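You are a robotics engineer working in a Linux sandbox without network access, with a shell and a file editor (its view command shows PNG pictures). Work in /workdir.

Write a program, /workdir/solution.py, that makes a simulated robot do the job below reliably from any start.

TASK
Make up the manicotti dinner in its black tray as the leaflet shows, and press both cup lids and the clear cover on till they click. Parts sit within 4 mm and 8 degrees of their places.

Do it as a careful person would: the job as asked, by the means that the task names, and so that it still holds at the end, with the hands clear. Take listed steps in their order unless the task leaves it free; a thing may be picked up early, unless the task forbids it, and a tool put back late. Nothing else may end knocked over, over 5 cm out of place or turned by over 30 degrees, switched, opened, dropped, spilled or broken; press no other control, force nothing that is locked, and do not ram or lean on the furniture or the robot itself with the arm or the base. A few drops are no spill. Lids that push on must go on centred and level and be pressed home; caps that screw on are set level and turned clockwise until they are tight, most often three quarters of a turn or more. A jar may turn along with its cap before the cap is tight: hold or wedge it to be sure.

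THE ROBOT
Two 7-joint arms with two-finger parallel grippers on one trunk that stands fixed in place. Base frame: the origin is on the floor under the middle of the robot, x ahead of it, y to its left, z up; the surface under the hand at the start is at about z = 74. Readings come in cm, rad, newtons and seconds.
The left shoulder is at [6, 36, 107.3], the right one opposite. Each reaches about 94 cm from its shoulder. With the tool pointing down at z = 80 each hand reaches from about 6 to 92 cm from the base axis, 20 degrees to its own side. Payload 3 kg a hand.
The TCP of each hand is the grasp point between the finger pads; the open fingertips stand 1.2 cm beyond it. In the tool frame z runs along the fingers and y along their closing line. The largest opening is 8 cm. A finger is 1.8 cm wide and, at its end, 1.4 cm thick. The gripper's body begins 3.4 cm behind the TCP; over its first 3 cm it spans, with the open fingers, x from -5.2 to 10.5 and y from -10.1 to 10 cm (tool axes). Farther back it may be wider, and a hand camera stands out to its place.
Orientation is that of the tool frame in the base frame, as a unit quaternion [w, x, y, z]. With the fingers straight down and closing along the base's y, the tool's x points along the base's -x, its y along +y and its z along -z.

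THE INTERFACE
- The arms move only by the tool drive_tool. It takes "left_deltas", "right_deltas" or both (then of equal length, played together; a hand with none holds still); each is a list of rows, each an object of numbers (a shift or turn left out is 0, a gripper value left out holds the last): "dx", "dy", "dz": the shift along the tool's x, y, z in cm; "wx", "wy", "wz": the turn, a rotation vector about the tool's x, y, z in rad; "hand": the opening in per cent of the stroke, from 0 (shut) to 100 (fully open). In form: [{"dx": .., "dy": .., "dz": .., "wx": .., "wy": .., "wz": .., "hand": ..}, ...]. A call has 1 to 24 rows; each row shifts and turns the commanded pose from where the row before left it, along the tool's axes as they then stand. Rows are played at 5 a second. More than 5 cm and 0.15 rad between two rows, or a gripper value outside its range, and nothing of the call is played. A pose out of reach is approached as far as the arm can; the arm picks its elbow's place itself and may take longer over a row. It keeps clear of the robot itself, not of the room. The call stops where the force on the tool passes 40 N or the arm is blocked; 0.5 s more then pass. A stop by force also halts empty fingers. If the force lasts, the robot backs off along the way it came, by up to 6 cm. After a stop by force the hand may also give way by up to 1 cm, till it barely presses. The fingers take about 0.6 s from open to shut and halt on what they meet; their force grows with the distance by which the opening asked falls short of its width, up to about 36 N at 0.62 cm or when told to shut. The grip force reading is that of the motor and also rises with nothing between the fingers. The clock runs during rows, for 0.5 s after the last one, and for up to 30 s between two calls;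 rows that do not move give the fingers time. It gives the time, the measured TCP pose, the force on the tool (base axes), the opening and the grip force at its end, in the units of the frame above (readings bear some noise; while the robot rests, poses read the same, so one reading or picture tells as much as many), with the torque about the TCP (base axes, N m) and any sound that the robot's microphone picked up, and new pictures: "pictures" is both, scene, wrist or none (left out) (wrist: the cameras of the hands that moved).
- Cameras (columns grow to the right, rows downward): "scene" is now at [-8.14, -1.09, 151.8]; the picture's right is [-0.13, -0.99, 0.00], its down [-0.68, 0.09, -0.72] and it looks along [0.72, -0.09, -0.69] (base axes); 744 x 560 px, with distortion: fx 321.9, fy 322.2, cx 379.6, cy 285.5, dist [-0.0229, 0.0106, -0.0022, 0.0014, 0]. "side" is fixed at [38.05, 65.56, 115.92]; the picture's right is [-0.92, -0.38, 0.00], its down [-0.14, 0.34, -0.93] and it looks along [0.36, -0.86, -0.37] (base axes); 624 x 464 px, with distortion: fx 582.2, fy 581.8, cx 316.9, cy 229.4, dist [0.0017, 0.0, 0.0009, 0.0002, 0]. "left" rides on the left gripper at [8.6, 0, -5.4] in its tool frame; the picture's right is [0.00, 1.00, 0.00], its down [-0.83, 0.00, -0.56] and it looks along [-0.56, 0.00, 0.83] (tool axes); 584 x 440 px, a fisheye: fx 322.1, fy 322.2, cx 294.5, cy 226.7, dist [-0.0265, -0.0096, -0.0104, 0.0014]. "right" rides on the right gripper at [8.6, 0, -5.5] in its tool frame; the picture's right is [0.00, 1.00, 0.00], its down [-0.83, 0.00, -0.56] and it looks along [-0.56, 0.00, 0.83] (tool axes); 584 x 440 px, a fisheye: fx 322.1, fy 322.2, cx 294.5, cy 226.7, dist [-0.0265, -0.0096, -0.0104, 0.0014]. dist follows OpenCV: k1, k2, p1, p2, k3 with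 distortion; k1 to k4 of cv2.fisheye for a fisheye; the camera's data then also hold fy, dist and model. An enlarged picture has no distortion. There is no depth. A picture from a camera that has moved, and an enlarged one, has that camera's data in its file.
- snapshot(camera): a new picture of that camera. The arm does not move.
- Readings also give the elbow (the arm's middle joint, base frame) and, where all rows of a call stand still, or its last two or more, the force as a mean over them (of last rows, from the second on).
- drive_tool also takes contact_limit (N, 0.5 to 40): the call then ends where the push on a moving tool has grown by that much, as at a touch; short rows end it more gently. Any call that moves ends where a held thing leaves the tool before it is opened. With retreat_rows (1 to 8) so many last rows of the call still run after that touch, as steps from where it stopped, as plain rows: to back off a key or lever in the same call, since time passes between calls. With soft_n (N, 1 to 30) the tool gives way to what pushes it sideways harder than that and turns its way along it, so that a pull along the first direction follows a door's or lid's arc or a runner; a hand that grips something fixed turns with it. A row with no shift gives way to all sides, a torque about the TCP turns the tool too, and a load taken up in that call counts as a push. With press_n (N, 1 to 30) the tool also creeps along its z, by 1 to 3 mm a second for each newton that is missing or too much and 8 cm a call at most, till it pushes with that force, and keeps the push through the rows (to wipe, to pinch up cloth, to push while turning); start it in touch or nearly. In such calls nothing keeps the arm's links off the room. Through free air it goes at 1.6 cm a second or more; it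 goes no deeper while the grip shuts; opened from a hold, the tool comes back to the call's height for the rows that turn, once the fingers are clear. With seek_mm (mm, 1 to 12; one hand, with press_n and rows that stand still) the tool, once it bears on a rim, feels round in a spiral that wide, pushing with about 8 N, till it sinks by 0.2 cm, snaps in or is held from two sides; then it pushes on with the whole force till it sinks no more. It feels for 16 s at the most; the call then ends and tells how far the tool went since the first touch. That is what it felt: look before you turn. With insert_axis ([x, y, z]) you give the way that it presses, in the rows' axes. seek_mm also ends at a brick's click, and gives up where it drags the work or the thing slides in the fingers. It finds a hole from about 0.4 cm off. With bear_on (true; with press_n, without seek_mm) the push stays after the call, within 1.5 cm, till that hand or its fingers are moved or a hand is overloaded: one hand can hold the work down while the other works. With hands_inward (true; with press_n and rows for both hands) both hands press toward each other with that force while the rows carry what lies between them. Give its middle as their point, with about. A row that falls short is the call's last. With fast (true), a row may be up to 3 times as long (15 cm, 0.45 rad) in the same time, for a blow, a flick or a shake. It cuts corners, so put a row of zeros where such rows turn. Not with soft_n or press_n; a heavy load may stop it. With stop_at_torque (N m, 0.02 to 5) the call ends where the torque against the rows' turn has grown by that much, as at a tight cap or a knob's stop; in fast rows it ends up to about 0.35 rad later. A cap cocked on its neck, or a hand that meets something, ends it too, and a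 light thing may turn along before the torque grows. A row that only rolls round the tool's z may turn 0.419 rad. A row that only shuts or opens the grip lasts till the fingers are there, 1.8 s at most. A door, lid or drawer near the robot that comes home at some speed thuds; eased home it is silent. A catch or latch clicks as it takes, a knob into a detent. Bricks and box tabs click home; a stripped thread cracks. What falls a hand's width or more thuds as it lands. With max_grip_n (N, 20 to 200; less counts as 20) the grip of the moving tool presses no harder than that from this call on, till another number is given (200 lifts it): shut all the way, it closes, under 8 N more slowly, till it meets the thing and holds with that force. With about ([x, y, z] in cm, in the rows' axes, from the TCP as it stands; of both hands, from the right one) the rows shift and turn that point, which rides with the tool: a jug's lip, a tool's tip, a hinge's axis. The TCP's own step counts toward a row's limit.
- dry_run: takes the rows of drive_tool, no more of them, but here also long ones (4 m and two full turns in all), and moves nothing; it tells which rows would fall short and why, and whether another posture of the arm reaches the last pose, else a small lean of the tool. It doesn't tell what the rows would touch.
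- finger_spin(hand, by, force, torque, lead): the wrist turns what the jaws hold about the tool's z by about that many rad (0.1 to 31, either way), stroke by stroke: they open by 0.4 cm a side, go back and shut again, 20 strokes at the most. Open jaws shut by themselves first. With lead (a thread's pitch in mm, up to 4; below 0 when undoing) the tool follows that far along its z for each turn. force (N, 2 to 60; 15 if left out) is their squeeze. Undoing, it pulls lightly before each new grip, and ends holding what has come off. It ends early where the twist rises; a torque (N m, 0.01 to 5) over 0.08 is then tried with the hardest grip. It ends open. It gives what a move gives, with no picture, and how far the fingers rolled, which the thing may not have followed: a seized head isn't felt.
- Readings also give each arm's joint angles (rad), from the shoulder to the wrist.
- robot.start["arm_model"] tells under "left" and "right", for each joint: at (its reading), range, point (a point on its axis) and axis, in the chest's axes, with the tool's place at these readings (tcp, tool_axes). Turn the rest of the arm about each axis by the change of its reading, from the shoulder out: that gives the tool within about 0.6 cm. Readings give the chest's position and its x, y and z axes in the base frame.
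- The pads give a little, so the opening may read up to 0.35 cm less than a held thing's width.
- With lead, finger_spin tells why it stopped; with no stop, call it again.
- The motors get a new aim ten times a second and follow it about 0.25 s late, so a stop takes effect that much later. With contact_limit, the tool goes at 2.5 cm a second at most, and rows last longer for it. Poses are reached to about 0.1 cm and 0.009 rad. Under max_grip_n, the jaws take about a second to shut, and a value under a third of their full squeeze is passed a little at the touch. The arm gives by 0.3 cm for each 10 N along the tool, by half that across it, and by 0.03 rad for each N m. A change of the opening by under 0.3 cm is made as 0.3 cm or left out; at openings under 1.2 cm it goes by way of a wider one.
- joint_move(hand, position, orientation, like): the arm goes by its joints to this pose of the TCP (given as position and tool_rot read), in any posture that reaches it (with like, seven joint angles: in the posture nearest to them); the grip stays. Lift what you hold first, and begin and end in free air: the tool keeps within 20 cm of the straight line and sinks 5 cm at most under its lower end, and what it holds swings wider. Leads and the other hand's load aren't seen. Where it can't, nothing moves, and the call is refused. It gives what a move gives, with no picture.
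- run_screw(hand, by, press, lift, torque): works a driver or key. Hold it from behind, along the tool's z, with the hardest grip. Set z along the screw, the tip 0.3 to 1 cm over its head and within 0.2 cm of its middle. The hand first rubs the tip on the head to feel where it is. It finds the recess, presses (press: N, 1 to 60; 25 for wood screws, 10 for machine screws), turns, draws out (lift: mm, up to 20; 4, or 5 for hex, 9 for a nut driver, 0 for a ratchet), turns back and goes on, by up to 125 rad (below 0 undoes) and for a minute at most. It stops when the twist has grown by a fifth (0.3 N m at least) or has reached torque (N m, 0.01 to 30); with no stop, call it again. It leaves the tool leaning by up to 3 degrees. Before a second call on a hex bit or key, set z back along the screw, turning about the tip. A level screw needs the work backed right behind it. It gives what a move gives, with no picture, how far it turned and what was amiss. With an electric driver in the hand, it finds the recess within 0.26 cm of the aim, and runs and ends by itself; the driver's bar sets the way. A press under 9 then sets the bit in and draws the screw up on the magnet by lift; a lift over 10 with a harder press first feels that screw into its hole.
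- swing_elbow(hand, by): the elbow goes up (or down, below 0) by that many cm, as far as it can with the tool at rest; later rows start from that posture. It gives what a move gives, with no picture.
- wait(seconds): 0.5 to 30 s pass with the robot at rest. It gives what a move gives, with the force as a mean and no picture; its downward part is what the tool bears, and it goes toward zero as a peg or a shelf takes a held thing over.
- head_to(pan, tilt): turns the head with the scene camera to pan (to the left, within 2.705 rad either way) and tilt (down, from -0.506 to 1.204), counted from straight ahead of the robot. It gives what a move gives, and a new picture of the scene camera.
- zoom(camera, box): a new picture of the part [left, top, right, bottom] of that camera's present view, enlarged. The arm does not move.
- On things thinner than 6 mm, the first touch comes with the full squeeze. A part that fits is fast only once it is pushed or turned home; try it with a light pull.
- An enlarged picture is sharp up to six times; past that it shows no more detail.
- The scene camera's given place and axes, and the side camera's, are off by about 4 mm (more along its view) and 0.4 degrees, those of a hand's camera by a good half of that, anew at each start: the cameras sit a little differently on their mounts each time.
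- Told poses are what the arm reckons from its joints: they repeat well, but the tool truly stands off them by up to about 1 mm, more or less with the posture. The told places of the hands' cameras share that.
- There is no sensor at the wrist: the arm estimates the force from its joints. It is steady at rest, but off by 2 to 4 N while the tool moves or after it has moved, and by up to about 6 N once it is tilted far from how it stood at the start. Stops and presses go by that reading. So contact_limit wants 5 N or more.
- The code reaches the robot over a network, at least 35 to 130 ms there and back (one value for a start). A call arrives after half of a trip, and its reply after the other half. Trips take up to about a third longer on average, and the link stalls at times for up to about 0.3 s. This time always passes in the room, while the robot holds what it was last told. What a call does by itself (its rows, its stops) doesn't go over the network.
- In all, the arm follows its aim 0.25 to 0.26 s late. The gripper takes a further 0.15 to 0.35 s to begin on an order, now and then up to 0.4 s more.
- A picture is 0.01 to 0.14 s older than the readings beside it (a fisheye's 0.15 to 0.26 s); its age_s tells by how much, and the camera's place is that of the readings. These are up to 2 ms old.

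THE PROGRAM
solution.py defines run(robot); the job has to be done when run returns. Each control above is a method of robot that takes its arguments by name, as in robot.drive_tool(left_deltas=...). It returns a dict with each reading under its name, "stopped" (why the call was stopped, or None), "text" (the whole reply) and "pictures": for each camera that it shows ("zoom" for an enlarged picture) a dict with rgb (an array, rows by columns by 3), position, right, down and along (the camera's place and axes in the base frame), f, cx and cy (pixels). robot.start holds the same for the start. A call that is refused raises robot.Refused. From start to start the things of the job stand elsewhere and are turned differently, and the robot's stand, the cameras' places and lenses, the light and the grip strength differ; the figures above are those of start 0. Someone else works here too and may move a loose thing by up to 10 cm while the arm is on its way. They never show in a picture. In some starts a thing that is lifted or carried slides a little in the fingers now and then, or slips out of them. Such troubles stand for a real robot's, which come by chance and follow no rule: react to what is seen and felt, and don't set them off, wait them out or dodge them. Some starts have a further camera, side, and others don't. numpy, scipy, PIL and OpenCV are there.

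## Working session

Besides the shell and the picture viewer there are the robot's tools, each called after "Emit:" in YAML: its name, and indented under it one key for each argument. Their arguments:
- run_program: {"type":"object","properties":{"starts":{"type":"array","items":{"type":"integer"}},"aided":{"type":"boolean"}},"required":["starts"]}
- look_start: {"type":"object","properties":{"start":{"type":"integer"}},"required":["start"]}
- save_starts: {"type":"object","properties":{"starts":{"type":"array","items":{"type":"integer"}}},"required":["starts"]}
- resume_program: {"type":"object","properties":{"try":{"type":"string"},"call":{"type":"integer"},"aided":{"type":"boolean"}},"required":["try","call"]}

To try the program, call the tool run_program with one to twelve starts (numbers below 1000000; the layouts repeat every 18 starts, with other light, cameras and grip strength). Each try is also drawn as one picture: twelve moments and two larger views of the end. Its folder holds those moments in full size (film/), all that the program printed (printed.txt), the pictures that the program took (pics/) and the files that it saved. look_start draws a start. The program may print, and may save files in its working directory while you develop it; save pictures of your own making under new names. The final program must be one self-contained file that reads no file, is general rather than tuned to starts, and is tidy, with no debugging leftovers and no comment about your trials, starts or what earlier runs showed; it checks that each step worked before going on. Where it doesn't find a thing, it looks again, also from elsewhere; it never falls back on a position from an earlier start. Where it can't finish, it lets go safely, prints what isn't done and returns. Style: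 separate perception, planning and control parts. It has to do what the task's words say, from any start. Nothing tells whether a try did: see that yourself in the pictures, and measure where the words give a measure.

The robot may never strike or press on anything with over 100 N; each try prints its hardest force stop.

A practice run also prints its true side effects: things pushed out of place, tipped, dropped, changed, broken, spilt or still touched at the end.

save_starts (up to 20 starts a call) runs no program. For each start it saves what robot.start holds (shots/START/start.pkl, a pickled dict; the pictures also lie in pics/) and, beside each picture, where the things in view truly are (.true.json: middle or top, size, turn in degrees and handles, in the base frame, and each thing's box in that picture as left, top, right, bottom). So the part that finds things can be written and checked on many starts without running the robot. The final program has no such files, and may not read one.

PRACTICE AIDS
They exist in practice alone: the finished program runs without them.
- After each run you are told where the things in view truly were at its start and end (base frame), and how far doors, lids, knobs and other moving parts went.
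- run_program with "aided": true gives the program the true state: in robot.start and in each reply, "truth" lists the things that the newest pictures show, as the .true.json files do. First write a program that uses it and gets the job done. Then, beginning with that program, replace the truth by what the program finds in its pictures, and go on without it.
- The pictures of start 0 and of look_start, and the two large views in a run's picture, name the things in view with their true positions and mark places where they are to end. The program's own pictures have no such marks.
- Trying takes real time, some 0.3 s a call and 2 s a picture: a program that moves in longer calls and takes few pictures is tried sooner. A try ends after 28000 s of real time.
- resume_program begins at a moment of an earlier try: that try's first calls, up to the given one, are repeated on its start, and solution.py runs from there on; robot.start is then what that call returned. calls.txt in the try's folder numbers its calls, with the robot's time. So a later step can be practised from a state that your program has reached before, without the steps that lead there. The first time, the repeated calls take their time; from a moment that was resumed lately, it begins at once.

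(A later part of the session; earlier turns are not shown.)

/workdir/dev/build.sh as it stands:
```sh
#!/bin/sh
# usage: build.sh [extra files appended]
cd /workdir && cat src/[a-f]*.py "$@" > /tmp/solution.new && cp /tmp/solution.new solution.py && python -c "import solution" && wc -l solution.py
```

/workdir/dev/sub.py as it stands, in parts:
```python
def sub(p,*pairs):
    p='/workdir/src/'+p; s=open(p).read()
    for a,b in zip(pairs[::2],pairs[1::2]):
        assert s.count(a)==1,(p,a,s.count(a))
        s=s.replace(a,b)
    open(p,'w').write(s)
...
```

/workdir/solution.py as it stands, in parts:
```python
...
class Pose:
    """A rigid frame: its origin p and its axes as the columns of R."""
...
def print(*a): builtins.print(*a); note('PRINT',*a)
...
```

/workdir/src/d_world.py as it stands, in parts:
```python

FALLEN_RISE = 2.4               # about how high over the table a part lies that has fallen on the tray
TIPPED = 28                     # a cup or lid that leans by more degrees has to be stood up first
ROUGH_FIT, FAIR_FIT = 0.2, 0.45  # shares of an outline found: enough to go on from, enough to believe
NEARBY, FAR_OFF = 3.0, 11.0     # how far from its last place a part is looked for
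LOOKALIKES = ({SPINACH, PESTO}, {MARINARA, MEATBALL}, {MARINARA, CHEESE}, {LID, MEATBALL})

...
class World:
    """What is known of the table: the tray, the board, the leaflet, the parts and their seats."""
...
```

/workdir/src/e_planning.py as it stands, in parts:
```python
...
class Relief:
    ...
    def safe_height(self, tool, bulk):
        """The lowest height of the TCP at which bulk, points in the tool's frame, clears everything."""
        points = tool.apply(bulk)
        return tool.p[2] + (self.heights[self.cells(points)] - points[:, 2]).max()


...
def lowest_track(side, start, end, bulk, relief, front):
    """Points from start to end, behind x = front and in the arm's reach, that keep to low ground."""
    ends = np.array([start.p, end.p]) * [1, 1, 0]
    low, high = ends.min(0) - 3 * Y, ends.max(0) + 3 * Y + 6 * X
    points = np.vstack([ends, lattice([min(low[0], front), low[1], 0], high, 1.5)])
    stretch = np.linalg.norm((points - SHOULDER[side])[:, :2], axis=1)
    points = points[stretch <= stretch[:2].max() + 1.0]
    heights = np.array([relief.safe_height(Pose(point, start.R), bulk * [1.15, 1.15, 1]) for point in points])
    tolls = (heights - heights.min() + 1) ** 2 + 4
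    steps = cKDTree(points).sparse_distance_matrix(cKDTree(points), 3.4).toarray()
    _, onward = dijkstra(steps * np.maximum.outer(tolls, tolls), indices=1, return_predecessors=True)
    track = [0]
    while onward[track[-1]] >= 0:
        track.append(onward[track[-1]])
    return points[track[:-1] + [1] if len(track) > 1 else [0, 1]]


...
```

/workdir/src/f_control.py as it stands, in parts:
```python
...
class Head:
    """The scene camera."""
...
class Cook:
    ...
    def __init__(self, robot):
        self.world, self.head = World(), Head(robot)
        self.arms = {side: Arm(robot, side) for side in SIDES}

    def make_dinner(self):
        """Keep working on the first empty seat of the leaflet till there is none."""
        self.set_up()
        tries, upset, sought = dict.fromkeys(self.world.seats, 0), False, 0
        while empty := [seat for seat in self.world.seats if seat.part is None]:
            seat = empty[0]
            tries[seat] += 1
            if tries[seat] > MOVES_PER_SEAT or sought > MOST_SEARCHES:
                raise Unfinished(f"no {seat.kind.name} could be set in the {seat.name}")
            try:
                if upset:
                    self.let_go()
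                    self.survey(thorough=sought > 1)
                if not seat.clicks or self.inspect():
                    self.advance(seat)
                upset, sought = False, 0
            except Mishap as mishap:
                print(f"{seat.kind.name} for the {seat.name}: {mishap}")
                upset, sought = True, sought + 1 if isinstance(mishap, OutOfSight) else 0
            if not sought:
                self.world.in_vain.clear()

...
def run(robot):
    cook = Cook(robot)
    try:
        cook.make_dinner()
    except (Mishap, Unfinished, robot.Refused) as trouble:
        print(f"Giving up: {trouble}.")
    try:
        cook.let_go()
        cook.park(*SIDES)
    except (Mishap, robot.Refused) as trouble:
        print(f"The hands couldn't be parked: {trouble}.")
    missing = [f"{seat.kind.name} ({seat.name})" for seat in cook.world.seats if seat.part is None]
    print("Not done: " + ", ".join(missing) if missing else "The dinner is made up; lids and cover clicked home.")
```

View /tmp/c1.png

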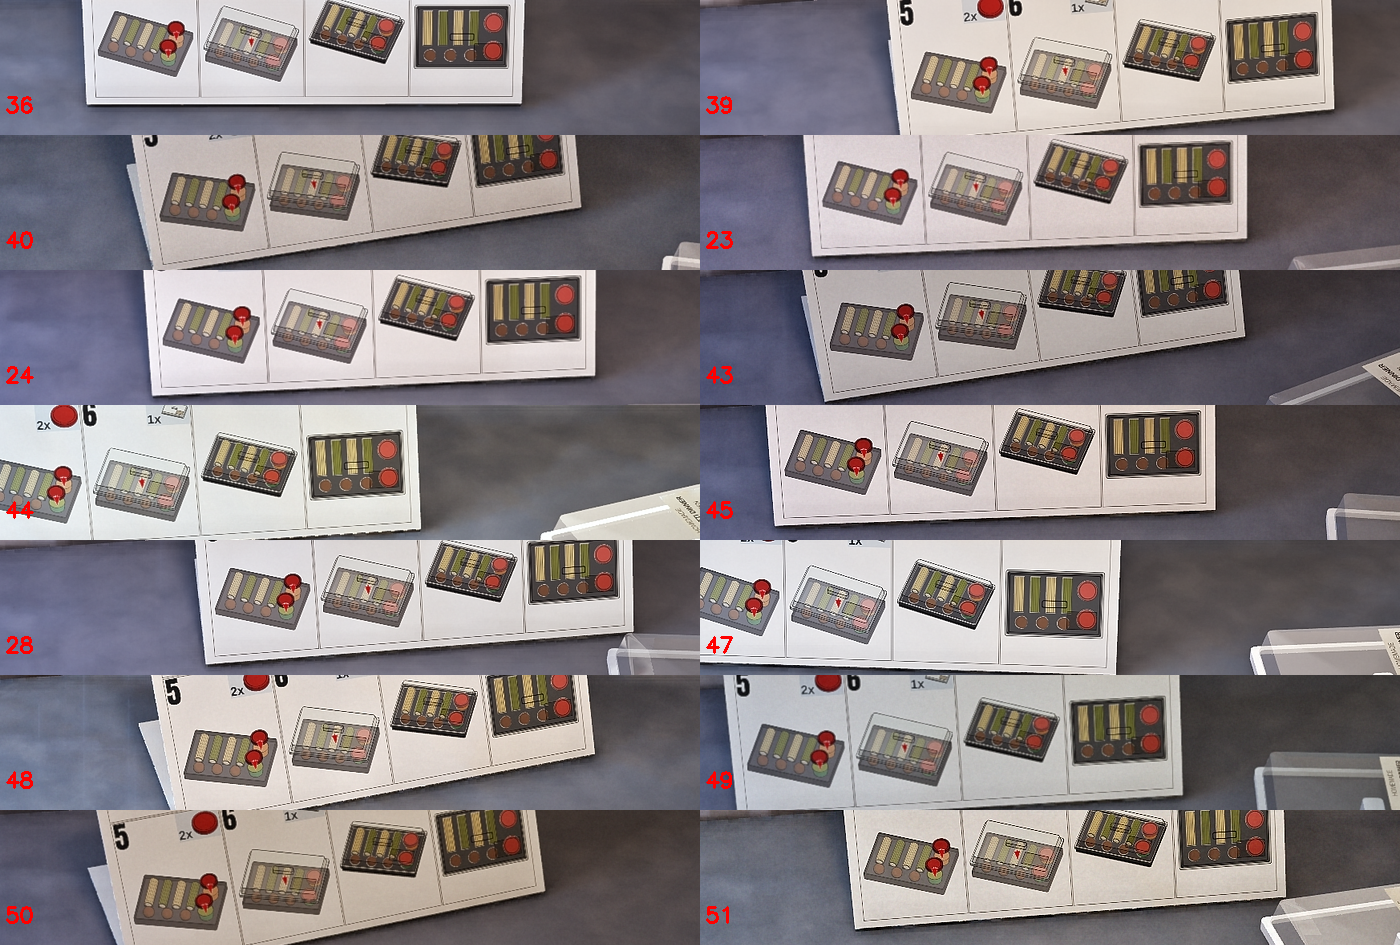

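```bash
cd /workdir && cat src/c_vision.py
```

```text
# ======================================================================================
# Perception
# ======================================================================================


class View:
    """A picture and the camera that took it."""

    def __init__(self, picture, tool=None, opening=FULL_OPENING):
        self.picture = picture
        self.told_axes = np.array([picture["right"], picture["down"], picture["along"]], float)
        self.axes, self.eye = self.told_axes, np.array(picture["position"], float)
        self.focal = picture["f"]
        self.rgb = cv2.GaussianBlur(picture["rgb"].astype(np.float32), (0, 0), 0.7)
        self.maps = {}
        self.clear = self._unobstructed(tool, opening)

    def mounted(self, error):
        """The same picture with the camera shifted and turned on its mount by error."""
        view = copy.copy(self)
        view.eye = self.picture["position"] + error[:3] @ self.told_axes
        view.axes = Rotation.from_rotvec(error[3:]).as_matrix() @ self.told_axes
        return view

    def project(self, points):
        local = (points - self.eye) @ self.axes.T
        x, y, z = local[..., 0], local[..., 1], local[..., 2]
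        model = self.picture.get("model")
        if model == "fisheye":
            r = np.maximum(np.hypot(x, y), 1e-9)
            angle = np.minimum(np.arctan2(r, z), 1.3)
            bent = angle * np.polyval([*self.picture["dist"][::-1], 1], angle ** 2)
            x, y = x * bent / r, y * bent / r
        else:
            x, y = x / np.maximum(z, 1e-3), y / np.maximum(z, 1e-3)
            if model is not None:
                k1, k2, p1, p2, k3 = self.picture["dist"]
                r2 = x * x + y * y
                scale = np.polyval([k3, k2, k1, 1], r2)
                x, y = (x * scale + 2 * p1 * x * y + p2 * (r2 + 2 * x * x),
                        y * scale + 2 * p2 * x * y + p1 * (r2 + 2 * y * y))
        return np.stack([self.focal * x + self.picture["cx"],
                         self.picture.get("fy", self.focal) * y + self.picture["cy"]], -1)

    def pixels_per_cm(self, points):
        return self.focal / np.linalg.norm(points - self.eye, axis=-1)

    def _unobstructed(self, tool, opening):
        """1 where the picture shows the room, 0 on the gripper and outside the lens's circle."""
        rows, columns = self.rgb.shape[:2]
        clear = np.ones((rows, columns), np.float32)
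        if tool is not None:
            clear[:] = 0
            middle = (round(self.picture["cx"]), round(self.picture["cy"]))
            cv2.circle(clear, middle, round(0.97 * self.focal), 1, -1)
            for side, pair in itertools.product((1, -1), zip(FINGER, FINGER[1:])):
                corners = [[x, side * (opening / 2 + y), z + 0.05] for z, near, far in pair
                           for y in (near + 0.1, far + 0.15) for x in (-1.0, 1.05)]
                pixels = self.project(tool.apply(np.array(corners)))
                cv2.fillConvexPoly(clear, cv2.convexHull(np.int32(pixels.round())), 0)
            palm = self.project(tool.apply(np.linspace([2.1, -12, PALM_Z], [2.1, 12, PALM_Z], 25)))
            cv2.fillPoly(clear, [np.int32([*palm, (2 * columns, rows), (-columns, rows)])], 0)
        return clear

    def colour(self, colour):
        """How much each pixel has that colour, from 0 to 1."""
        if colour not in self.maps:
            (middle, spread), saturated, bright = colour
            hue, saturation, value = cv2.split(cv2.cvtColor(self.rgb, cv2.COLOR_RGB2HSV))
            off = np.abs((hue - middle + 180) % 360 - 180) / spread
            self.maps[colour] = ramp(off, 1.4, 0.9) * ramp(saturation, *saturated) * ramp(value, *bright)
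        return self.maps[colour]

    def tone(self, weights):
        """A weighted sum of the logarithms of red, green and blue."""
        if weights not in self.maps:
            self.maps[weights] = np.log(self.rgb + 10) @ np.float32(weights)
        return self.maps[weights]

    def behind(self, bodies):
        """The same view with the pixels of these convex bodies (arrays of points) left out."""
        view = copy.copy(self)
        view.clear = self.clear.copy()
        for body in bodies:
            if (unit(body - self.eye) @ self.axes[2]).min() > 0.1:
                points, normals, _ = silhouette(body, self.eye, 40)
                cv2.fillPoly(view.clear, [np.int32(self.project(points + 0.1 * normals).round())], 0)
        return view


def sample(image, pixels):
    """The image's values at an array of pixel positions; 0 outside it."""
    flat = np.float32(np.clip(pixels, -9, 9999)).reshape(-1, 2)
    padded = np.pad(flat, ((0, 256 - len(flat) % 256), (0, 0))).reshape(-1, 256, 2)
    values = cv2.remap(image, padded, None, cv2.INTER_LINEAR).reshape(-1, *image.shape[2:])
    return values[:len(flat)].reshape(pixels.shape[:-1] + image.shape[2:])


def silhouette(skin, eye, count):
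    """Evenly spread points on the outline of a convex body seen from eye; their normals, tangents."""
    along = unit(skin.mean(0) - eye)
    right = unit(np.cross(along, np.eye(3)[np.argmin(np.abs(along))]))
    rays = skin - eye
    flat = rays @ np.array([right, np.cross(along, right)]).T / np.maximum(rays @ along, 0.1)[:, None]
    hull = cv2.convexHull(np.float32(flat * 1000), returnPoints=False).ravel()
    corners = skin[np.append(hull, hull[0])]
    lengths = np.linalg.norm(np.diff(unit(corners - eye), axis=0), axis=1) + 1e-9
    places = np.interp(np.linspace(0, lengths.sum(), count, endpoint=False) + 1e-6,
                       np.append(0, np.cumsum(lengths)), np.arange(len(corners)))
    side = np.minimum(places.astype(int), len(hull) - 1)
    steps = np.diff(corners, axis=0)[side]
    points = corners[side] + (places - side)[:, None] * steps
    normals = unit(np.cross(steps, points - eye))
    return points, normals * np.sign((normals * (points - skin.mean(0))).sum(1))[:, None], unit(steps)


def ring(frame, radius, count, facing=1):
    """Points on a circle round the frame's z, their normals (inward if facing is -1), tangents."""
    normals = circle(1, count) @ frame.R.T
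    return frame.p + radius * normals, facing * normals, np.cross(frame.R[:, 2], normals)


def joined(*outlines):
    return tuple(np.vstack(arrays) for arrays in zip(*outlines))


def those(outline, chosen):
    return tuple(array[chosen] for array in outline)


def level_outline(pose, points, normals):
    """An outline from points and normals in the frame of pose, its tangents level in that frame."""
    return pose.apply(points), normals @ pose.R.T, np.cross(Z, normals) @ pose.R.T


def filled(points, normals, margin):
    """Points inside an outline, and points margin outside it."""
    middle, inner = points.mean(0), points - 0.6 * margin * normals
    return np.vstack([middle + share * (inner - middle) for share in (1, 0.6)]), points + margin * normals


class PartModel:
    """The edges of a part across which its tone falls; those under floor (a height) are hidden."""

    def __init__(self, kind, floor=0.0, fallen=False):
        self.kind, self.tone, self.floor, self.fallen = kind, kind.tone, floor, fallen

    def outline(self, pose, eye):
        outline = silhouette(pose.apply(self.kind.form.skin), eye, 90)
        seen_from = pose.inverse().apply(eye)
        steepness = (seen_from[2] - SAUCE_TOP) / np.hypot(*seen_from[:2])
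        if self.kind.form is CUP and steepness > 0.25:
            wall = those(outline, pose.inverse().apply(outline[0])[:, 2] < 1)
            points, normals, tangents = ring(pose @ Pose(SAUCE_TOP * Z), SAUCE_RADIUS, 50)
            behind_wall = (normals @ (eye - pose.p) > 0) & (steepness < 0.75)
            points[behind_wall] += (CUP_TOP - SAUCE_TOP) * pose.R[:, 2]
            outline = joined(wall, (points, normals, tangents))
        if self.kind.form is ROLL and abs(seen_from[0]) - 5 > 0.4 * np.hypot(*seen_from[1:]):
            end = pose @ Pose(5 * np.sign(seen_from[0]) * X, turn(Y, 90))
            filling = ring(end, FILLING_RADIUS, 36, -1)
            outline = joined(outline, those(filling, filling[1] @ unit(eye - end.p) < 0))
        return those(outline, outline[0][:, 2] > self.floor)

    def image(self, view):
        return view.colour(self.kind.shade(self.fallen))

    def probes(self, pose, eye):
        if self.kind.form is CUP and not self.fallen:
            return filled(*ring(pose @ Pose(SAUCE_TOP * Z), SAUCE_RADIUS, 40)[:2], 0.45)
        return filled(*silhouette(pose.apply(self.kind.form.skin), eye, 40)[:2], 0.45)


class CoverModel:
    """The cover's outline, its white flange and its handle, all lighter than what is around."""

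    tone = COVER.tone

    def outline(self, pose, eye):
        points, normals = rectangle(*COVER_HALF, 1.0, 1.5)
        points, normals = those((points + COVER_FLANGE * Z, normals),
                                ((points - pose.inverse().apply(eye)) * normals).sum(1) > 1)
        return joined(silhouette(pose.apply(SHELL), eye, 80), silhouette(pose.apply(HANDLE), eye, 70),
                      level_outline(pose, points, normals),
                      level_outline(pose, points - COVER_BAND * normals, -normals))

    def image(self, view):
        return view.tone(self.tone)

    def probes(self, pose, eye):
        flange = rectangle(*np.subtract(COVER_HALF, COVER_BAND / 2), 1.0, 1.0)[0] + COVER_FLANGE * Z
        handle = lattice([-3, -0.5, HANDLE_TOP], [3, 0.5, HANDLE_TOP], 0.5)
        points, normals, _ = silhouette(pose.apply(SHELL), eye, 90)
        dome = rectangle(9.0, 4.5, 1.0, 0.0)[0] + DOME_TOP * Z
        return pose.apply(np.vstack([flange, handle])), np.vstack([points + 0.8 * normals, pose.apply(dome)])


class BoardModel:
    """The blue board's outline."""

    tone = (-1.0, 1.0, 0.0)

    def outline(self, pose, eye):
        return silhouette(pose.apply(BOARD_BODY), eye, 120)

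    def image(self, view):
        return view.tone(self.tone)

    def probes(self, pose, eye):
        points, normals, _ = self.outline(pose, eye)
        return points - 0.7 * normals, points + 0.7 * normals


class TrayModel:
    """The tray's pockets and walls, which are darker than its deck, and its rim against the table."""

    tone = (-0.7, -0.7, -0.7)

    def __init__(self):
        edges = []
        for middle in SLOTS:
            points, normals = rectangle(*SLOT_HALF, 0.55, 0.35)
            edges.append((points + middle, normals))
        for middles, radius in ((BALL_POCKETS, BALL_POCKET), (CUP_POCKETS, CUP_POCKET)):
            edges += [(circle(radius, 28) + middle, circle(1, 28)) for middle in middles]
        self.pockets = joined(*edges)
        self.walls = rectangle(*np.subtract(TRAY_HALF, TRAY_WALL + 0.04), 0.55, 0.8)
        self.rim = rectangle(*np.subtract(TRAY_HALF, TRAY_WALL / 2), 1.8, 1.2)

    def outline(self, pose, eye):
        eye = pose.inverse().apply(eye)
        (feet, outward), (rim, rim_normals) = (those(edge, ((edge[0] - eye) * edge[1]).sum(1) > 2.5)
                                               for edge in (self.walls, self.rim))
        points, normals = joined(self.pockets, (feet, -outward))
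        points = points + TRAY_DECK * Z
        rays = eye - points
        at_rim = points + rays * ((TRAY_RIM - TRAY_DECK + 0.2) / rays[:, 2:])
        open_to_view = (np.abs(at_rim[:, :2]) < np.subtract(TRAY_HALF, 0.5)).all(1)
        return level_outline(pose, *joined(those((points, normals), open_to_view), (rim + TRAY_RIM * Z, rim_normals)))

    def image(self, view):
        return view.tone(self.tone)

    def probes(self, pose, eye):
        return filled(*silhouette(pose.apply(TRAY_BODY), eye, 90)[:2], 0.7)


STEP = 0.5          # pixels between the samples on a line across an edge
SPAN = 4            # samples on each side of an edge that its test looks at
PIXEL_NOISE = 2.0
FAR_REACHES = (1.5, 1.0, 0.6, 0.35, 0.25)       # cm to either side of an outline, round by round
NEAR_REACHES = (0.8, 0.5, 0.3, 0.2, 0.13)


def lines_across(pixels, across, along, offsets):
    """Pixel positions on three close lines across an edge at each of its pixels."""
    return (pixels[:, None, None] + offsets[:, None, None] * across[:, None, None]
            + np.array([-1.5, 0, 1.5])[:, None] * along[:, None, None])


def halfway(view, pixels, across, along):
    """Move edge pixels to where the colour is halfway between that of the two sides."""
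    offsets = np.arange(-2.75, 3, STEP)
    colours = sample(view.rgb, lines_across(pixels, across, along, offsets)).mean(2)
    inner, outer = colours[:, :2].mean(1), colours[:, -2:].mean(1)
    share = np.einsum("ijc,ic->ij", colours - outer[:, None], inner - outer)
    share /= ((inner - outer) ** 2).sum(1)[:, None] + 1e-6
    return pixels + np.clip(STEP * (share.clip(0, 1) - 0.5).sum(1), -1.5, 1.5)[:, None] * across


def find_edges(view, model, pose, reach):
    """Look across the model's outline, reach cm to either side, for a fall of its tone.

    Gives the outline's points (model frame), the pixels found, their normals, their weights,
    and how many points of the outline were in view.
    """
    points, normals, tangents = model.outline(pose, view.eye)
    pixels = view.project(points)
    along = unit(view.project(points + 0.01 * tangents) - pixels)
    across = along[:, ::-1] * [1, -1]
    across *= np.sign(((view.project(points + 0.01 * normals) - pixels) * across).sum(1))[:, None]
    widths = np.clip(reach * view.pixels_per_cm(points), 2.5, 40)
    steps = int(widths.max(initial=2.5) / STEP) + 1
    offsets = np.arange(-steps - SPAN, steps + SPAN + 1) * STEP
    lines = lines_across(pixels, across, along, offsets)
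    profiles = np.lib.stride_tricks.sliding_window_view(
        sample(view.tone(model.tone), lines).mean(2), 2 * SPAN + 1, axis=1)
    clear = np.lib.stride_tricks.sliding_window_view(
        sample(view.clear, lines[:, :, 1]), 2 * SPAN + 1, axis=1).min(2) > 0.99
    fall = np.maximum(profiles[..., :SPAN].mean(2) - profiles[..., -SPAN:].mean(2), 0) * clear
    offsets = offsets[SPAN:-SPAN]
    nearness = np.abs(offsets) / widths[:, None]
    peaks = (fall >= np.roll(fall, 1, 1)) & (fall >= np.roll(fall, -1, 1)) & (nearness <= 1)
    best = (np.sqrt(fall) * (1 - 0.4 * nearness ** 2) * peaks).argmax(1).clip(1, len(offsets) - 2)
    rows = np.arange(len(best))
    found = peaks[rows, best] & (fall[rows, best] > 0.06) & clear[rows, best - 1] & clear[rows, best + 1]
    hits = halfway(view, (pixels + offsets[best, None] * across)[found], across[found], along[found])
    return (pose.inverse().apply(points[found]), hits, across[found],
            np.minimum(fall[rows, best][found] / 0.3, 1), clear[:, steps].sum())


def adjust(model, scene, spread, reaches):
    """Fit unknowns with a normal prior of that spread so that the model lies on its edges.

    scene(unknowns) lists (view, pose of the model). Gives the unknowns and the share of the
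    visible outline that was found where the fit puts it.
    """
    state = np.zeros(len(spread))
    for reach in reaches:
        edges = [find_edges(view, model, pose, reach) for view, pose in scene(state)]
        weights = np.concatenate([edge[3] for edge in edges])
        scales = np.concatenate([np.maximum(0.3 * reach * view.pixels_per_cm(pose.apply(edge[0])), 0.8)
                                 for (view, pose), edge in zip(scene(state), edges)])

        def misses(unknowns):
            return np.concatenate([((view.project(pose.apply(points)) - hits) * across).sum(1)
                                   for (view, pose), (points, hits, across, *_) in zip(scene(unknowns), edges)])

        miss = misses(state)
        slopes = np.stack([(misses(state + 1e-4 * e) - miss) / 1e-4 for e in np.eye(len(state))], 1)
        change = np.zeros(len(state))
        for softness in (3, 2, 1.4, 1, 1, 1):
            trust = weights / (1 + ((miss + slopes @ change) / (softness * scales)) ** 2) ** 2 / PIXEL_NOISE ** 2
            change = -np.linalg.solve(slopes.T * trust @ slopes + np.diag(spread ** -2.0),
                                      slopes.T * trust @ miss + state / spread ** 2)
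        state = state + change
    agreeing = (np.abs(miss + slopes @ change) < 1.5 * scales).sum()
    return state, agreeing / max(sum(edge[4] for edge in edges), 25)


def fit(model, views, guess, spread, reaches, axes=np.eye(3)):
    """The pose near guess at which the model matches the views, and how well it does."""
    def scene(change):
        pose = guess.nudged(change, axes)
        return [(view, pose) for view in views]

    change, quality = adjust(model, scene, np.array(spread, float), reaches)
    return guess.nudged(change, axes), quality


TRAY, BOARD = TrayModel(), BoardModel()
SCENE_MOUNT_SPREAD = (0.4, 0.4, 0.6, 0.007, 0.007, 0.007)
HAND_MOUNT_SPREAD = (0.2, 0.2, 0.3, 0.006, 0.006, 0.006)


def calibrate(views, tray, tray_spread, mount_spread, mount=np.zeros(6)):
    """Find the tray's pose together with the error of the mount of the camera that took the views."""
    def scene(unknowns):
        pose = tray.nudged(unknowns[:6])
        return [(view.mounted(mount + unknowns[6:]), pose) for view in views]

    spread = np.array([tray_spread, tray_spread, 0.02, 1e-4, 1e-4, tray_spread / 20, *mount_spread])
    found, quality = adjust(TRAY, scene, spread, (1.2, 0.8, 0.5, 0.3, 0.2, 0.12, 0.1))
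    return tray.nudged(found[:6]), mount + found[6:], quality


def best_calibration(attempt, starts, enough):
    """The best result of attempt over the starts, the smallest first; it stops at a quality that is enough."""
    results = []
    for start in sorted(starts, key=np.linalg.norm):
        results.append(attempt(start))
        if results[-1][2] > enough:
            break
    return max(results, key=lambda result: result[2])


def calibrate_hand(views, tray):
    """Calibrate a hand's camera on a tray that may stand some centimetres off the guess."""
    tray, _, _ = best_calibration(lambda shift: calibrate(views, tray.shifted(shift), 0.6, HAND_MOUNT_SPREAD),
                                  lattice([-4.5, -4.5, 0], [4.5, 4.5, 0], 1.5), 0.75)
    return calibrate(views, tray, 0.6, HAND_MOUNT_SPREAD)


def calibrate_head(views, tray):
    """The error of the mount of the scene camera, found on a tray whose pose is known."""
    starts = lattice([0, 0, 0, -0.024, -0.024, 0], [0, 0, 0, 0.024, 0.024, 0], 0.008)
    return best_calibration(lambda mount: calibrate(views, tray, 1e-3, SCENE_MOUNT_SPREAD, mount), starts, 0.85)[1]


CELL = 0.3


def search(view, model, middle, half, turns):
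    """Match the model in each of the turns at each place within half of middle, at middle's height.

    Gives the local best matches as (score, pose), the best first.
    """
    probes = []
    for R in turns:
        sets = model.probes(Pose(middle, R), view.eye)
        rays = [points - view.eye for points in sets]
        level = [view.eye + ray * (middle[2] - view.eye[2]) / np.minimum(ray[:, 2:], -0.1) for ray in rays]
        probes.append([np.rint((points - middle)[:, :2].clip(-24, 24) / CELL).astype(int) for points in level])
    rim = max(np.abs(cells).max() for pair in probes for cells in pair)
    counts = np.rint(np.broadcast_to(half, 2) / CELL).astype(int) + rim
    grid = np.stack(np.meshgrid(*[np.arange(-n, n + 1) * CELL for n in counts], 0.0, indexing="ij"), -1)
    grid = grid[:, :, 0] + middle
    pixels = view.project(grid)
    seen = sample(view.clear, pixels)
    top = cv2.GaussianBlur(sample(model.image(view), pixels) * seen, (0, 0), 0.6)
    seen = cv2.GaussianBlur(seen, (0, 0), 0.6)
    scores = []
    for pair in probes:
        means = []
        for cells in pair:
            kernel = np.zeros((2 * rim + 1, 2 * rim + 1), np.float32)
            np.add.at(kernel, tuple((cells + rim).T), 1 / len(cells))
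            share = cv2.filter2D(seen, -1, kernel)
            means.append((cv2.filter2D(top, -1, kernel) / np.maximum(share, 1e-3), share))
        (inside, share), (outside, _) = means
        scores.append(((inside - outside) * ramp(share, 0.2, 0.7))[rim:-rim, rim:-rim])
    best, which = np.max(scores, 0), np.argmax(scores, 0)
    peaks = np.argwhere((best >= cv2.dilate(best, np.ones((7, 7)))) & (best > 0.1))
    return sorted(((best[i, j], Pose(grid[i + rim, j + rim], turns[which[i, j]])) for i, j in peaks),
                  key=lambda match: -match[0])
```

```bash
cd /workdir && dev/build.sh && awk 'length>120{print FILENAME": "FNR}' solution.py; grep -nE ' +$' solution.py | head; python -m pyflakes solution.py 2>&1 | head; python - <<'E'
import ast,re,collections
s=open('/workdir/solution.py').read(); t=ast.parse(s)
names=set()
for n in ast.walk(t):
    if isinstance(n,(ast.FunctionDef,ast.ClassDef)): names.add(n.name)
    if isinstance(n,ast.Name) and isinstance(n.ctx,ast.Store): names.add(n.id)
    if isinstance(n,ast.Attribute) and isinstance(n.ctx,ast.Store): names.add(n.attr)
    if isinstance(n,ast.arg): names.add(n.arg)
    if isinstance(n,ast.alias): names.add((n.asname or n.name))
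c=collections.Counter(re.findall(r'[A-Za-z_]\w*',s))
print('used once:',[n for n in names if c[n]<2])
for f in ast.walk(t):
    if isinstance(f,ast.FunctionDef):
        st={n.id for n in ast.walk(f) if isinstance(n,ast.Name) and isinstance(n.ctx,ast.Store)}|{a.arg for a in f.args.args}
        ld={n.id for n in ast.walk(f) if isinstance(n,ast.Name) and isinstance(n.ctx,ast.Load)}
        u=st-ld-{'_','self'}
        if u: print(f.name,f.lineno,u)
E
grep -niE 'truth|open\(|pickle|debug|start [0-9]|trial|earlier run' solution.py
```

```text
1796 solution.py
python3.13: No module named pyflakes
used once: ['__matmul__', 'run']
```

```bash
cd /workdir && python - <<'E'
exec(open('dev/sub.py').read())
sub('f_control.py',
'''        self.world, self.head = World(), Head(robot)
''','''        self.robot, self.world, self.head = robot, World(), Head(robot)
''',
'''            except Mishap as mishap:
''','''            except (Mishap, self.robot.Refused) as mishap:
''',
'''    except (Mishap, Unfinished, robot.Refused) as trouble:
        print(f"Giving up: {trouble}.")
''','''    except Exception as trouble:    # whatever it is, the hands have to let go safely
        print(f"Giving up: {trouble} ({type(trouble).__name__}).")
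''')
sub('e_planning.py',
'''    heights = np.array([relief.safe_height(Pose(point, start.R), bulk * [1.15, 1.15, 1]) for point in points])
''','''    widened = bulk * [1.15, 1.15, 1]    # the steps from point to point cut corners
    heights = np.array([relief.safe_height(Pose(point, start.R), widened) for point in points])
''')
sub('d_world.py',
'''FALLEN_RISE = 2.4               # about how high over the table a part lies that has fallen on the tray
TIPPED = 28                     # a cup or lid that leans by more degrees has to be stood up first
ROUGH_FIT, FAIR_FIT = 0.2, 0.45  # shares of an outline found: enough to go on from, enough to believe
NEARBY, FAR_OFF = 3.0, 11.0     # how far from its last place a part is looked for
''','''FALLEN_RISE = 2.4                   # about how high over the table a part lies that has fallen on the tray
TIPPED = 28                         # a cup or lid that leans by more degrees has to be stood up first
ROUGH_FIT, FAIR_FIT = 0.2, 0.45     # shares of an outline found: enough to go on from, enough to believe
NEARBY, FAR_OFF = 3.0, 11.0         # how far from its last place a part is looked for
''')
E
dev/build.sh && awk 'length>120{print FILENAME": "FNR}' solution.py; cp solution.py /tmp/solution_039.py; rm -rf /tmp/src_039; cp -r src /tmp/src_039; tail -16 solution.py; df -h /workdir | tail -1
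```

```text
1797 solution.py
            seat.part = part


def run(robot):
    cook = Cook(robot)
    try:
        cook.make_dinner()
    except Exception as trouble:    # whatever it is, the hands have to let go safely
        print(f"Giving up: {trouble} ({type(trouble).__name__}).")
    try:
        cook.let_go()
        cook.park(*SIDES)
    except (Mishap, robot.Refused) as trouble:
        print(f"The hands couldn't be parked: {trouble}.")
    missing = [f"{seat.kind.name} ({seat.name})" for seat in cook.world.seats if seat.part is None]
    print("Not done: " + ", ".join(missing) if missing else "The dinner is made up; lids and cover clicked home.")
/dev/vda        252G  5.8G   76G   8% /
```

Emit:
run_program:
  starts: [52,53,54,55,56,57]

```text
start 52: the program ran to its end; ended at 632 s after 422 calls; force stops 0; side effects: none; picture: runs/039_start52/film.png
truly, at the start (base frame, cm): frozen cheese manicotti middle [86.0, 27.2, 76.6], turned -96.0 degrees; frozen spinach manicotti middle [84.5, 16.9, 76.6], turned -103.0 degrees; frozen cheese manicotti middle [85.2, 22.0, 76.6], turned -97.0 degrees; frozen spinach manicotti middle [83.7, 11.8, 76.6], turned -101.0 degrees; frozen meatball middle [74.7, 27.9, 76.9], turned -99.0 degrees; frozen meatball middle [74.3, 21.1, 76.9], turned -49.0 degrees; frozen meatball middle [72.7, 14.4, 76.9], turned 1.0 degrees; marinara portion cup middle [66.2, 27.1, 77.0], turned -99.0 degrees; pesto portion cup middle [64.8, 17.7, 77.0], turned -99.0 degrees; portion cup lid middle [60.4, -14.0, 74.5], turned -76.0 degrees; portion cup lid middle [60.3, -23.2, 74.5], turned -124.0 degrees; dome cover middle [76.4, -42.8, 76.6], turned 4.0 degrees; dinner tray middle [77.6, -14.0, 75.3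], turned -90.0 degrees; prep board middle [77.1, 20.6, 74.6], turned -99.0 degrees
truly, at the end (base frame, cm): frozen cheese manicotti middle [80.3, -12.8, 75.8], turned -90.0 degrees; frozen spinach manicotti middle [80.2, -8.3, 75.8], turned -90.0 degrees; frozen cheese manicotti middle [80.3, -3.5, 75.8], turned -90.0 degrees; frozen spinach manicotti middle [80.4, -17.6, 75.8], turned -90.0 degrees; frozen meatball middle [72.3, -4.4, 76.1], turned -114.0 degrees; frozen meatball middle [72.3, -16.6, 76.1], turned -65.0 degrees; frozen meatball middle [72.3, -10.5, 76.1], turned -14.0 degrees; marinara portion cup middle [81.8, -23.4, 76.2], turned -107.0 degrees; pesto portion cup middle [73.6, -23.4, 76.2], turned -114.0 degrees; portion cup lid middle [73.6, -23.4, 77.9], turned -61.0 degrees; portion cup lid middle [81.8, -23.4, 77.9], turned -110.0 degrees; dome cover middle [77.7, -13.9, 78.6], turned -90.0 degrees
The dinner is made up; lids and cover clicked home.

start 53: the program ran to its end; ended at 590 s after 379 calls; force stops 0; side effects: none; picture: runs/039_start53/film.png
truly, at the start (base frame, cm): frozen cheese manicotti middle [82.0, 28.7, 76.6], turned -69.0 degrees; frozen spinach manicotti middle [85.2, 18.9, 76.6], turned -76.0 degrees; frozen cheese manicotti middle [83.6, 23.8, 76.6], turned -70.0 degrees; frozen spinach manicotti middle [86.9, 13.9, 76.6], turned -74.0 degrees; frozen meatball middle [71.6, 24.3, 76.9], turned -72.0 degrees; frozen meatball middle [74.3, 18.0, 76.9], turned -22.0 degrees; frozen meatball middle [75.8, 11.3, 76.9], turned 28.0 degrees; marinara portion cup middle [64.3, 19.8, 77.0], turned -72.0 degrees; pesto portion cup middle [67.3, 10.6, 77.0], turned -72.0 degrees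; portion cup lid middle [61.9, -17.6, 74.5], turned -125.0 degrees; portion cup lid middle [60.8, -28.5, 74.5], turned -106.0 degrees; dome cover middle [77.8, -46.0, 76.6], turned -1.0 degrees; prep board middle [77.0, 18.9, 74.6], turned -72.0 degrees; dinner tray middle [77.6, -14.0, 75.3], turned -90.0 degrees
truly, at the end (base frame, cm): frozen cheese manicotti middle [80.2, -12.9, 75.8], turned -90.0 degrees; frozen spinach manicotti middle [80.3, -8.3, 75.8], turned -89.0 degrees; frozen cheese manicotti middle [80.2, -3.6, 75.8], turned -90.0 degrees; frozen spinach manicotti middle [80.2, -17.4, 75.8], turned -90.0 degrees; frozen meatball middle [72.3, -4.4, 76.1], turned -86.0 degrees; frozen meatball middle [72.3, -10.5, 76.1], turned -36.0 degrees; frozen meatball middle [72.3, -16.6, 76.1], turned 28.0 degrees; marinara portion cup middle [81.8, -23.3, 76.2], turned -71.0 degrees; pesto portion cup middle [73.6, -23.3, 76.2], turned -85.0 degrees; portion cup lid middle [81.8, -23.3, 77.9], turned -109.0 degrees; portion cup lid middle [73.6, -23.3, 77.9], turned -90.0 degrees; dome cover middle [77.7, -13.9, 78.6], turned -90.0 degrees
The dinner is made up; lids and cover clicked home.

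start 54: the program ran to its end; ended at 534 s after 354 calls; force stops 0; side effects: none; picture: runs/039_start54/film.png
truly, at the start (base frame, cm): frozen cheese manicotti middle [80.3, 22.9, 76.6], turned -89.0 degrees; frozen spinach manicotti middle [79.9, 12.5, 76.6], turned -96.0 degrees; frozen cheese manicotti middle [80.1, 17.7, 76.6], turned -90.0 degrees; frozen spinach manicotti middle [79.7, 7.3, 76.6], turned -94.0 degrees; frozen meatball middle [69.0, 22.3, 76.9], turned -92.0 degrees; frozen meatball middle [69.3, 15.5, 76.9], turned -42.0 degrees; frozen meatball middle [68.5, 8.7, 76.9], turned 8.0 degrees; marinara portion cup middle [60.6, 20.6, 77.0], turned -92.0 degrees; pesto portion cup middle [60.2, 11.0, 77.0], turned -92.0 degrees; portion cup lid middle [62.2, -15.4, 74.5], turned -86.0 degrees; portion cup lid middle [63.3, -24.5, 74.5], turned -93.0 degrees; dome cover middle [71.5, -44.1, 76.6], turned 6.0 degrees; dinner tray middle [77.6, -14.0, 75.3], turned -90.0 degrees; prep board middle [72.2, 15.4, 74.6], turned -92.0 degrees
truly, at the end (base frame, cm): frozen cheese manicotti middle [80.2, -3.7, 75.8], turned -90.0 degrees; frozen spinach manicotti middle [80.4, -8.3, 75.8], turned -90.0 degrees; frozen cheese manicotti middle [80.2, -12.9, 75.8], turned -90.0 degrees; frozen spinach manicotti middle [80.2, -17.5, 75.8], turned -90.0 degrees; frozen meatball middle [72.3, -4.4, 76.1], turned -109.0 degrees; frozen meatball middle [72.3, -10.5, 76.1], turned -55.0 degrees; frozen meatball middle [72.3, -16.6, 76.1], turned 23.0 degrees; marinara portion cup middle [81.8, -23.3, 76.2], turned -76.0 degrees; pesto portion cup middle [73.6, -23.2, 76.2], turned -104.0 degrees; portion cup lid middle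 [73.6, -23.2, 77.9], turned -59.0 degrees; portion cup lid middle [81.8, -23.3, 77.9], turned -76.0 degrees; dome cover middle [77.7, -13.9, 78.6], turned -90.0 degrees
The dinner is made up; lids and cover clicked home.

start 55: the program ran to its end; ended at 614 s after 398 calls; force stops 0; side effects: none; picture: runs/039_start55/film.png
truly, at the start (base frame, cm): frozen cheese manicotti middle [83.8, 22.9, 76.6], turned -87.0 degrees; frozen spinach manicotti middle [83.7, 12.5, 76.6], turned -94.0 degrees; frozen cheese manicotti middle [83.8, 17.7, 76.6], turned -88.0 degrees; frozen spinach manicotti middle [83.7, 7.3, 76.6], turned -92.0 degrees; frozen meatball middle [72.5, 22.0, 76.9], turned -90.0 degrees; frozen meatball middle [73.0, 15.2, 76.9], turned -40.0 degrees; frozen meatball middle [72.4, 8.4, 76.9], turned 10.0 degrees; marinara portion cup middle [64.2, 20.0, 77.0], turned -90.0 degrees; pesto portion cup middle [64.1, 10.4, 77.0], turned -90.0 degrees; portion cup lid middle [62.0, -10.5, 74.5], turned -107.0 degrees; portion cup lid middle [63.3, -18.9, 74.5], turned -83.0 degrees; dome cover middle [85.0, -42.8, 76.6], turned -7.0 degrees; dinner tray middle [77.6, -14.0, 75.3], turned -90.0 degrees; prep board middle [75.9, 15.2, 74.6], turned -90.0 degrees
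truly, at the end (base frame, cm): frozen cheese manicotti middle [80.2, -3.7, 75.8], turned -90.0 degrees; frozen spinach manicotti middle [80.2, -8.3, 75.8], turned -90.0 degrees; frozen cheese manicotti middle [80.2, -12.8, 75.8], turned -90.0 degrees; frozen spinach manicotti middle [80.2, -17.4, 75.8], turned -90.0 degrees; frozen meatball middle [72.3, -4.4, 76.1], turned -109.0 degrees; frozen meatball middle [72.3, -10.5, 76.1], turned -56.0 degrees; frozen meatball middle [72.3, -16.6, 76.1], turned 9.0 degrees; marinara portion cup middle [81.9, -23.4, 76.2], turned -105.0 degrees; pesto portion cup middle [73.7, -23.3, 76.2], turned -105.0 degrees; portion cup lid middle [73.7, -23.3, 77.9], turned -86.0 degrees; portion cup lid middle [81.9, -23.4, 77.9], turned -68.0 degrees; dome cover middle [77.7, -13.9, 78.6], turned -90.0 degrees
cheese manicotti for the slot 3: the fingers missed the part
The dinner is made up; lids and cover clicked home.

start 56: the program ran to its end; ended at 631 s after 394 calls; force stops 0; side effects: none; picture: runs/039_start56/film.png
truly, at the start (base frame, cm): frozen cheese manicotti middle [82.8, 28.9, 76.6], turned -85.0 degrees; frozen spinach manicotti middle [83.1, 18.6, 76.6], turned -92.0 degrees; frozen cheese manicotti middle [82.9, 23.7, 76.6], turned -86.0 degrees; frozen spinach manicotti middle [83.2, 13.4, 76.6], turned -90.0 degrees; frozen meatball middle [71.5, 27.6, 76.9], turned -88.0 degrees; frozen meatball middle [72.3, 20.8, 76.9], turned -38.0 degrees; frozen meatball middle [71.9, 14.0, 76.9], turned 12.0 degrees; marinara portion cup middle [63.3, 25.4, 77.0], turned -88.0 degrees; pesto portion cup middle [63.6, 15.8, 77.0], turned -88.0 degrees; portion cup lid middle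 [62.3, -11.5, 74.5], turned -101.0 degrees; portion cup lid middle [61.8, -28.0, 74.5], turned -75.0 degrees; dome cover middle [74.0, -48.4, 76.6], turned 4.0 degrees; prep board middle [75.2, 20.9, 74.6], turned -88.0 degrees; dinner tray middle [77.6, -14.0, 75.3], turned -90.0 degrees
truly, at the end (base frame, cm): frozen cheese manicotti middle [80.2, -12.9, 75.8], turned -90.0 degrees; frozen spinach manicotti middle [80.4, -8.3, 75.8], turned -89.0 degrees; frozen cheese manicotti middle [80.2, -3.8, 75.8], turned -90.0 degrees; frozen spinach manicotti middle [80.3, -17.5, 75.8], turned -90.0 degrees; frozen meatball middle [72.3, -4.4, 76.1], turned -103.0 degrees; frozen meatball middle [72.3, -10.5, 76.1], turned -53.0 degrees; frozen meatball middle [72.3, -16.6, 76.2], turned -5.0 degrees; marinara portion cup middle [81.8, -23.4, 76.2], turned -119.0 degrees; pesto portion cup middle [73.6, -23.4, 76.2], turned -103.0 degrees; portion cup lid middle [73.6, -23.4, 77.9], turned -87.0 degrees; portion cup lid middle [81.8, -23.4, 77.9], turned -60.0 degrees; dome cover middle [77.7, -13.9, 78.6], turned -90.0 degrees
The dinner is made up; lids and cover clicked home.

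start 57: the program ran to its end; ended at 651 s after 400 calls; force stops 0; side effects: none; picture: runs/039_start57/film.png
truly, at the start (base frame, cm): frozen cheese manicotti middle [83.4, 22.2, 76.6], turned -99.0 degrees; frozen spinach manicotti middle [81.4, 12.0, 76.6], turned -106.0 degrees; frozen cheese manicotti middle [82.4, 17.1, 76.6], turned -100.0 degrees; frozen spinach manicotti middle [80.3, 6.9, 76.6], turned -104.0 degrees; frozen meatball middle [72.2, 23.4, 76.9], turned -102.0 degrees; frozen meatball middle [71.4, 16.7, 76.9], turned -52.0 degrees; frozen meatball middle [69.4, 10.1, 76.9], turned -2.0 degrees; marinara portion cup middle [63.6, 23.1, 77.0], turned -102.0 degrees; pesto portion cup middle [61.7, 13.7, 77.0], turned -102.0 degrees; portion cup lid middle [60.6, -10.1, 74.5], turned -86.0 degrees; portion cup lid middle [61.9, -24.0, 74.5], turned -78.0 degrees; dome cover middle [71.1, -43.7, 76.6], turned -8.0 degrees; dinner tray middle [77.6, -14.0, 75.3], turned -90.0 degrees; prep board middle [74.2, 16.1, 74.6], turned -102.0 degrees
truly, at the end (base frame, cm): frozen cheese manicotti middle [80.2, -3.7, 75.8], turned -90.0 degrees; frozen spinach manicotti middle [80.3, -8.3, 75.8], turned 91.0 degrees; frozen cheese manicotti middle [80.2, -12.7, 75.8], turned -90.0 degrees; frozen spinach manicotti middle [80.2, -17.5, 75.8], turned -90.0 degrees; frozen meatball middle [72.3, -4.4, 76.1], turned -117.0 degrees; frozen meatball middle [72.3, -10.5, 76.1], turned -67.0 degrees; frozen meatball middle [72.3, -16.6, 76.1], turned 12.0 degrees; marinara portion cup middle [81.9, -23.3, 76.2], turned -98.0 degrees; pesto portion cup middle [73.7, -23.3, 76.2], turned -117.0 degrees; portion cup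 lid middle [73.7, -23.3, 77.9], turned -72.0 degrees; portion cup lid middle [81.9, -23.3, 77.9], turned -63.0 degrees; dome cover middle [77.7, -13.9, 78.6], turned -90.0 degrees
spinach manicotti for the slot 4: the part slipped out of the fingers
marinara cup for the back cup pocket: the part slipped out of the fingers
The dinner is made up; lids and cover clicked home.
```

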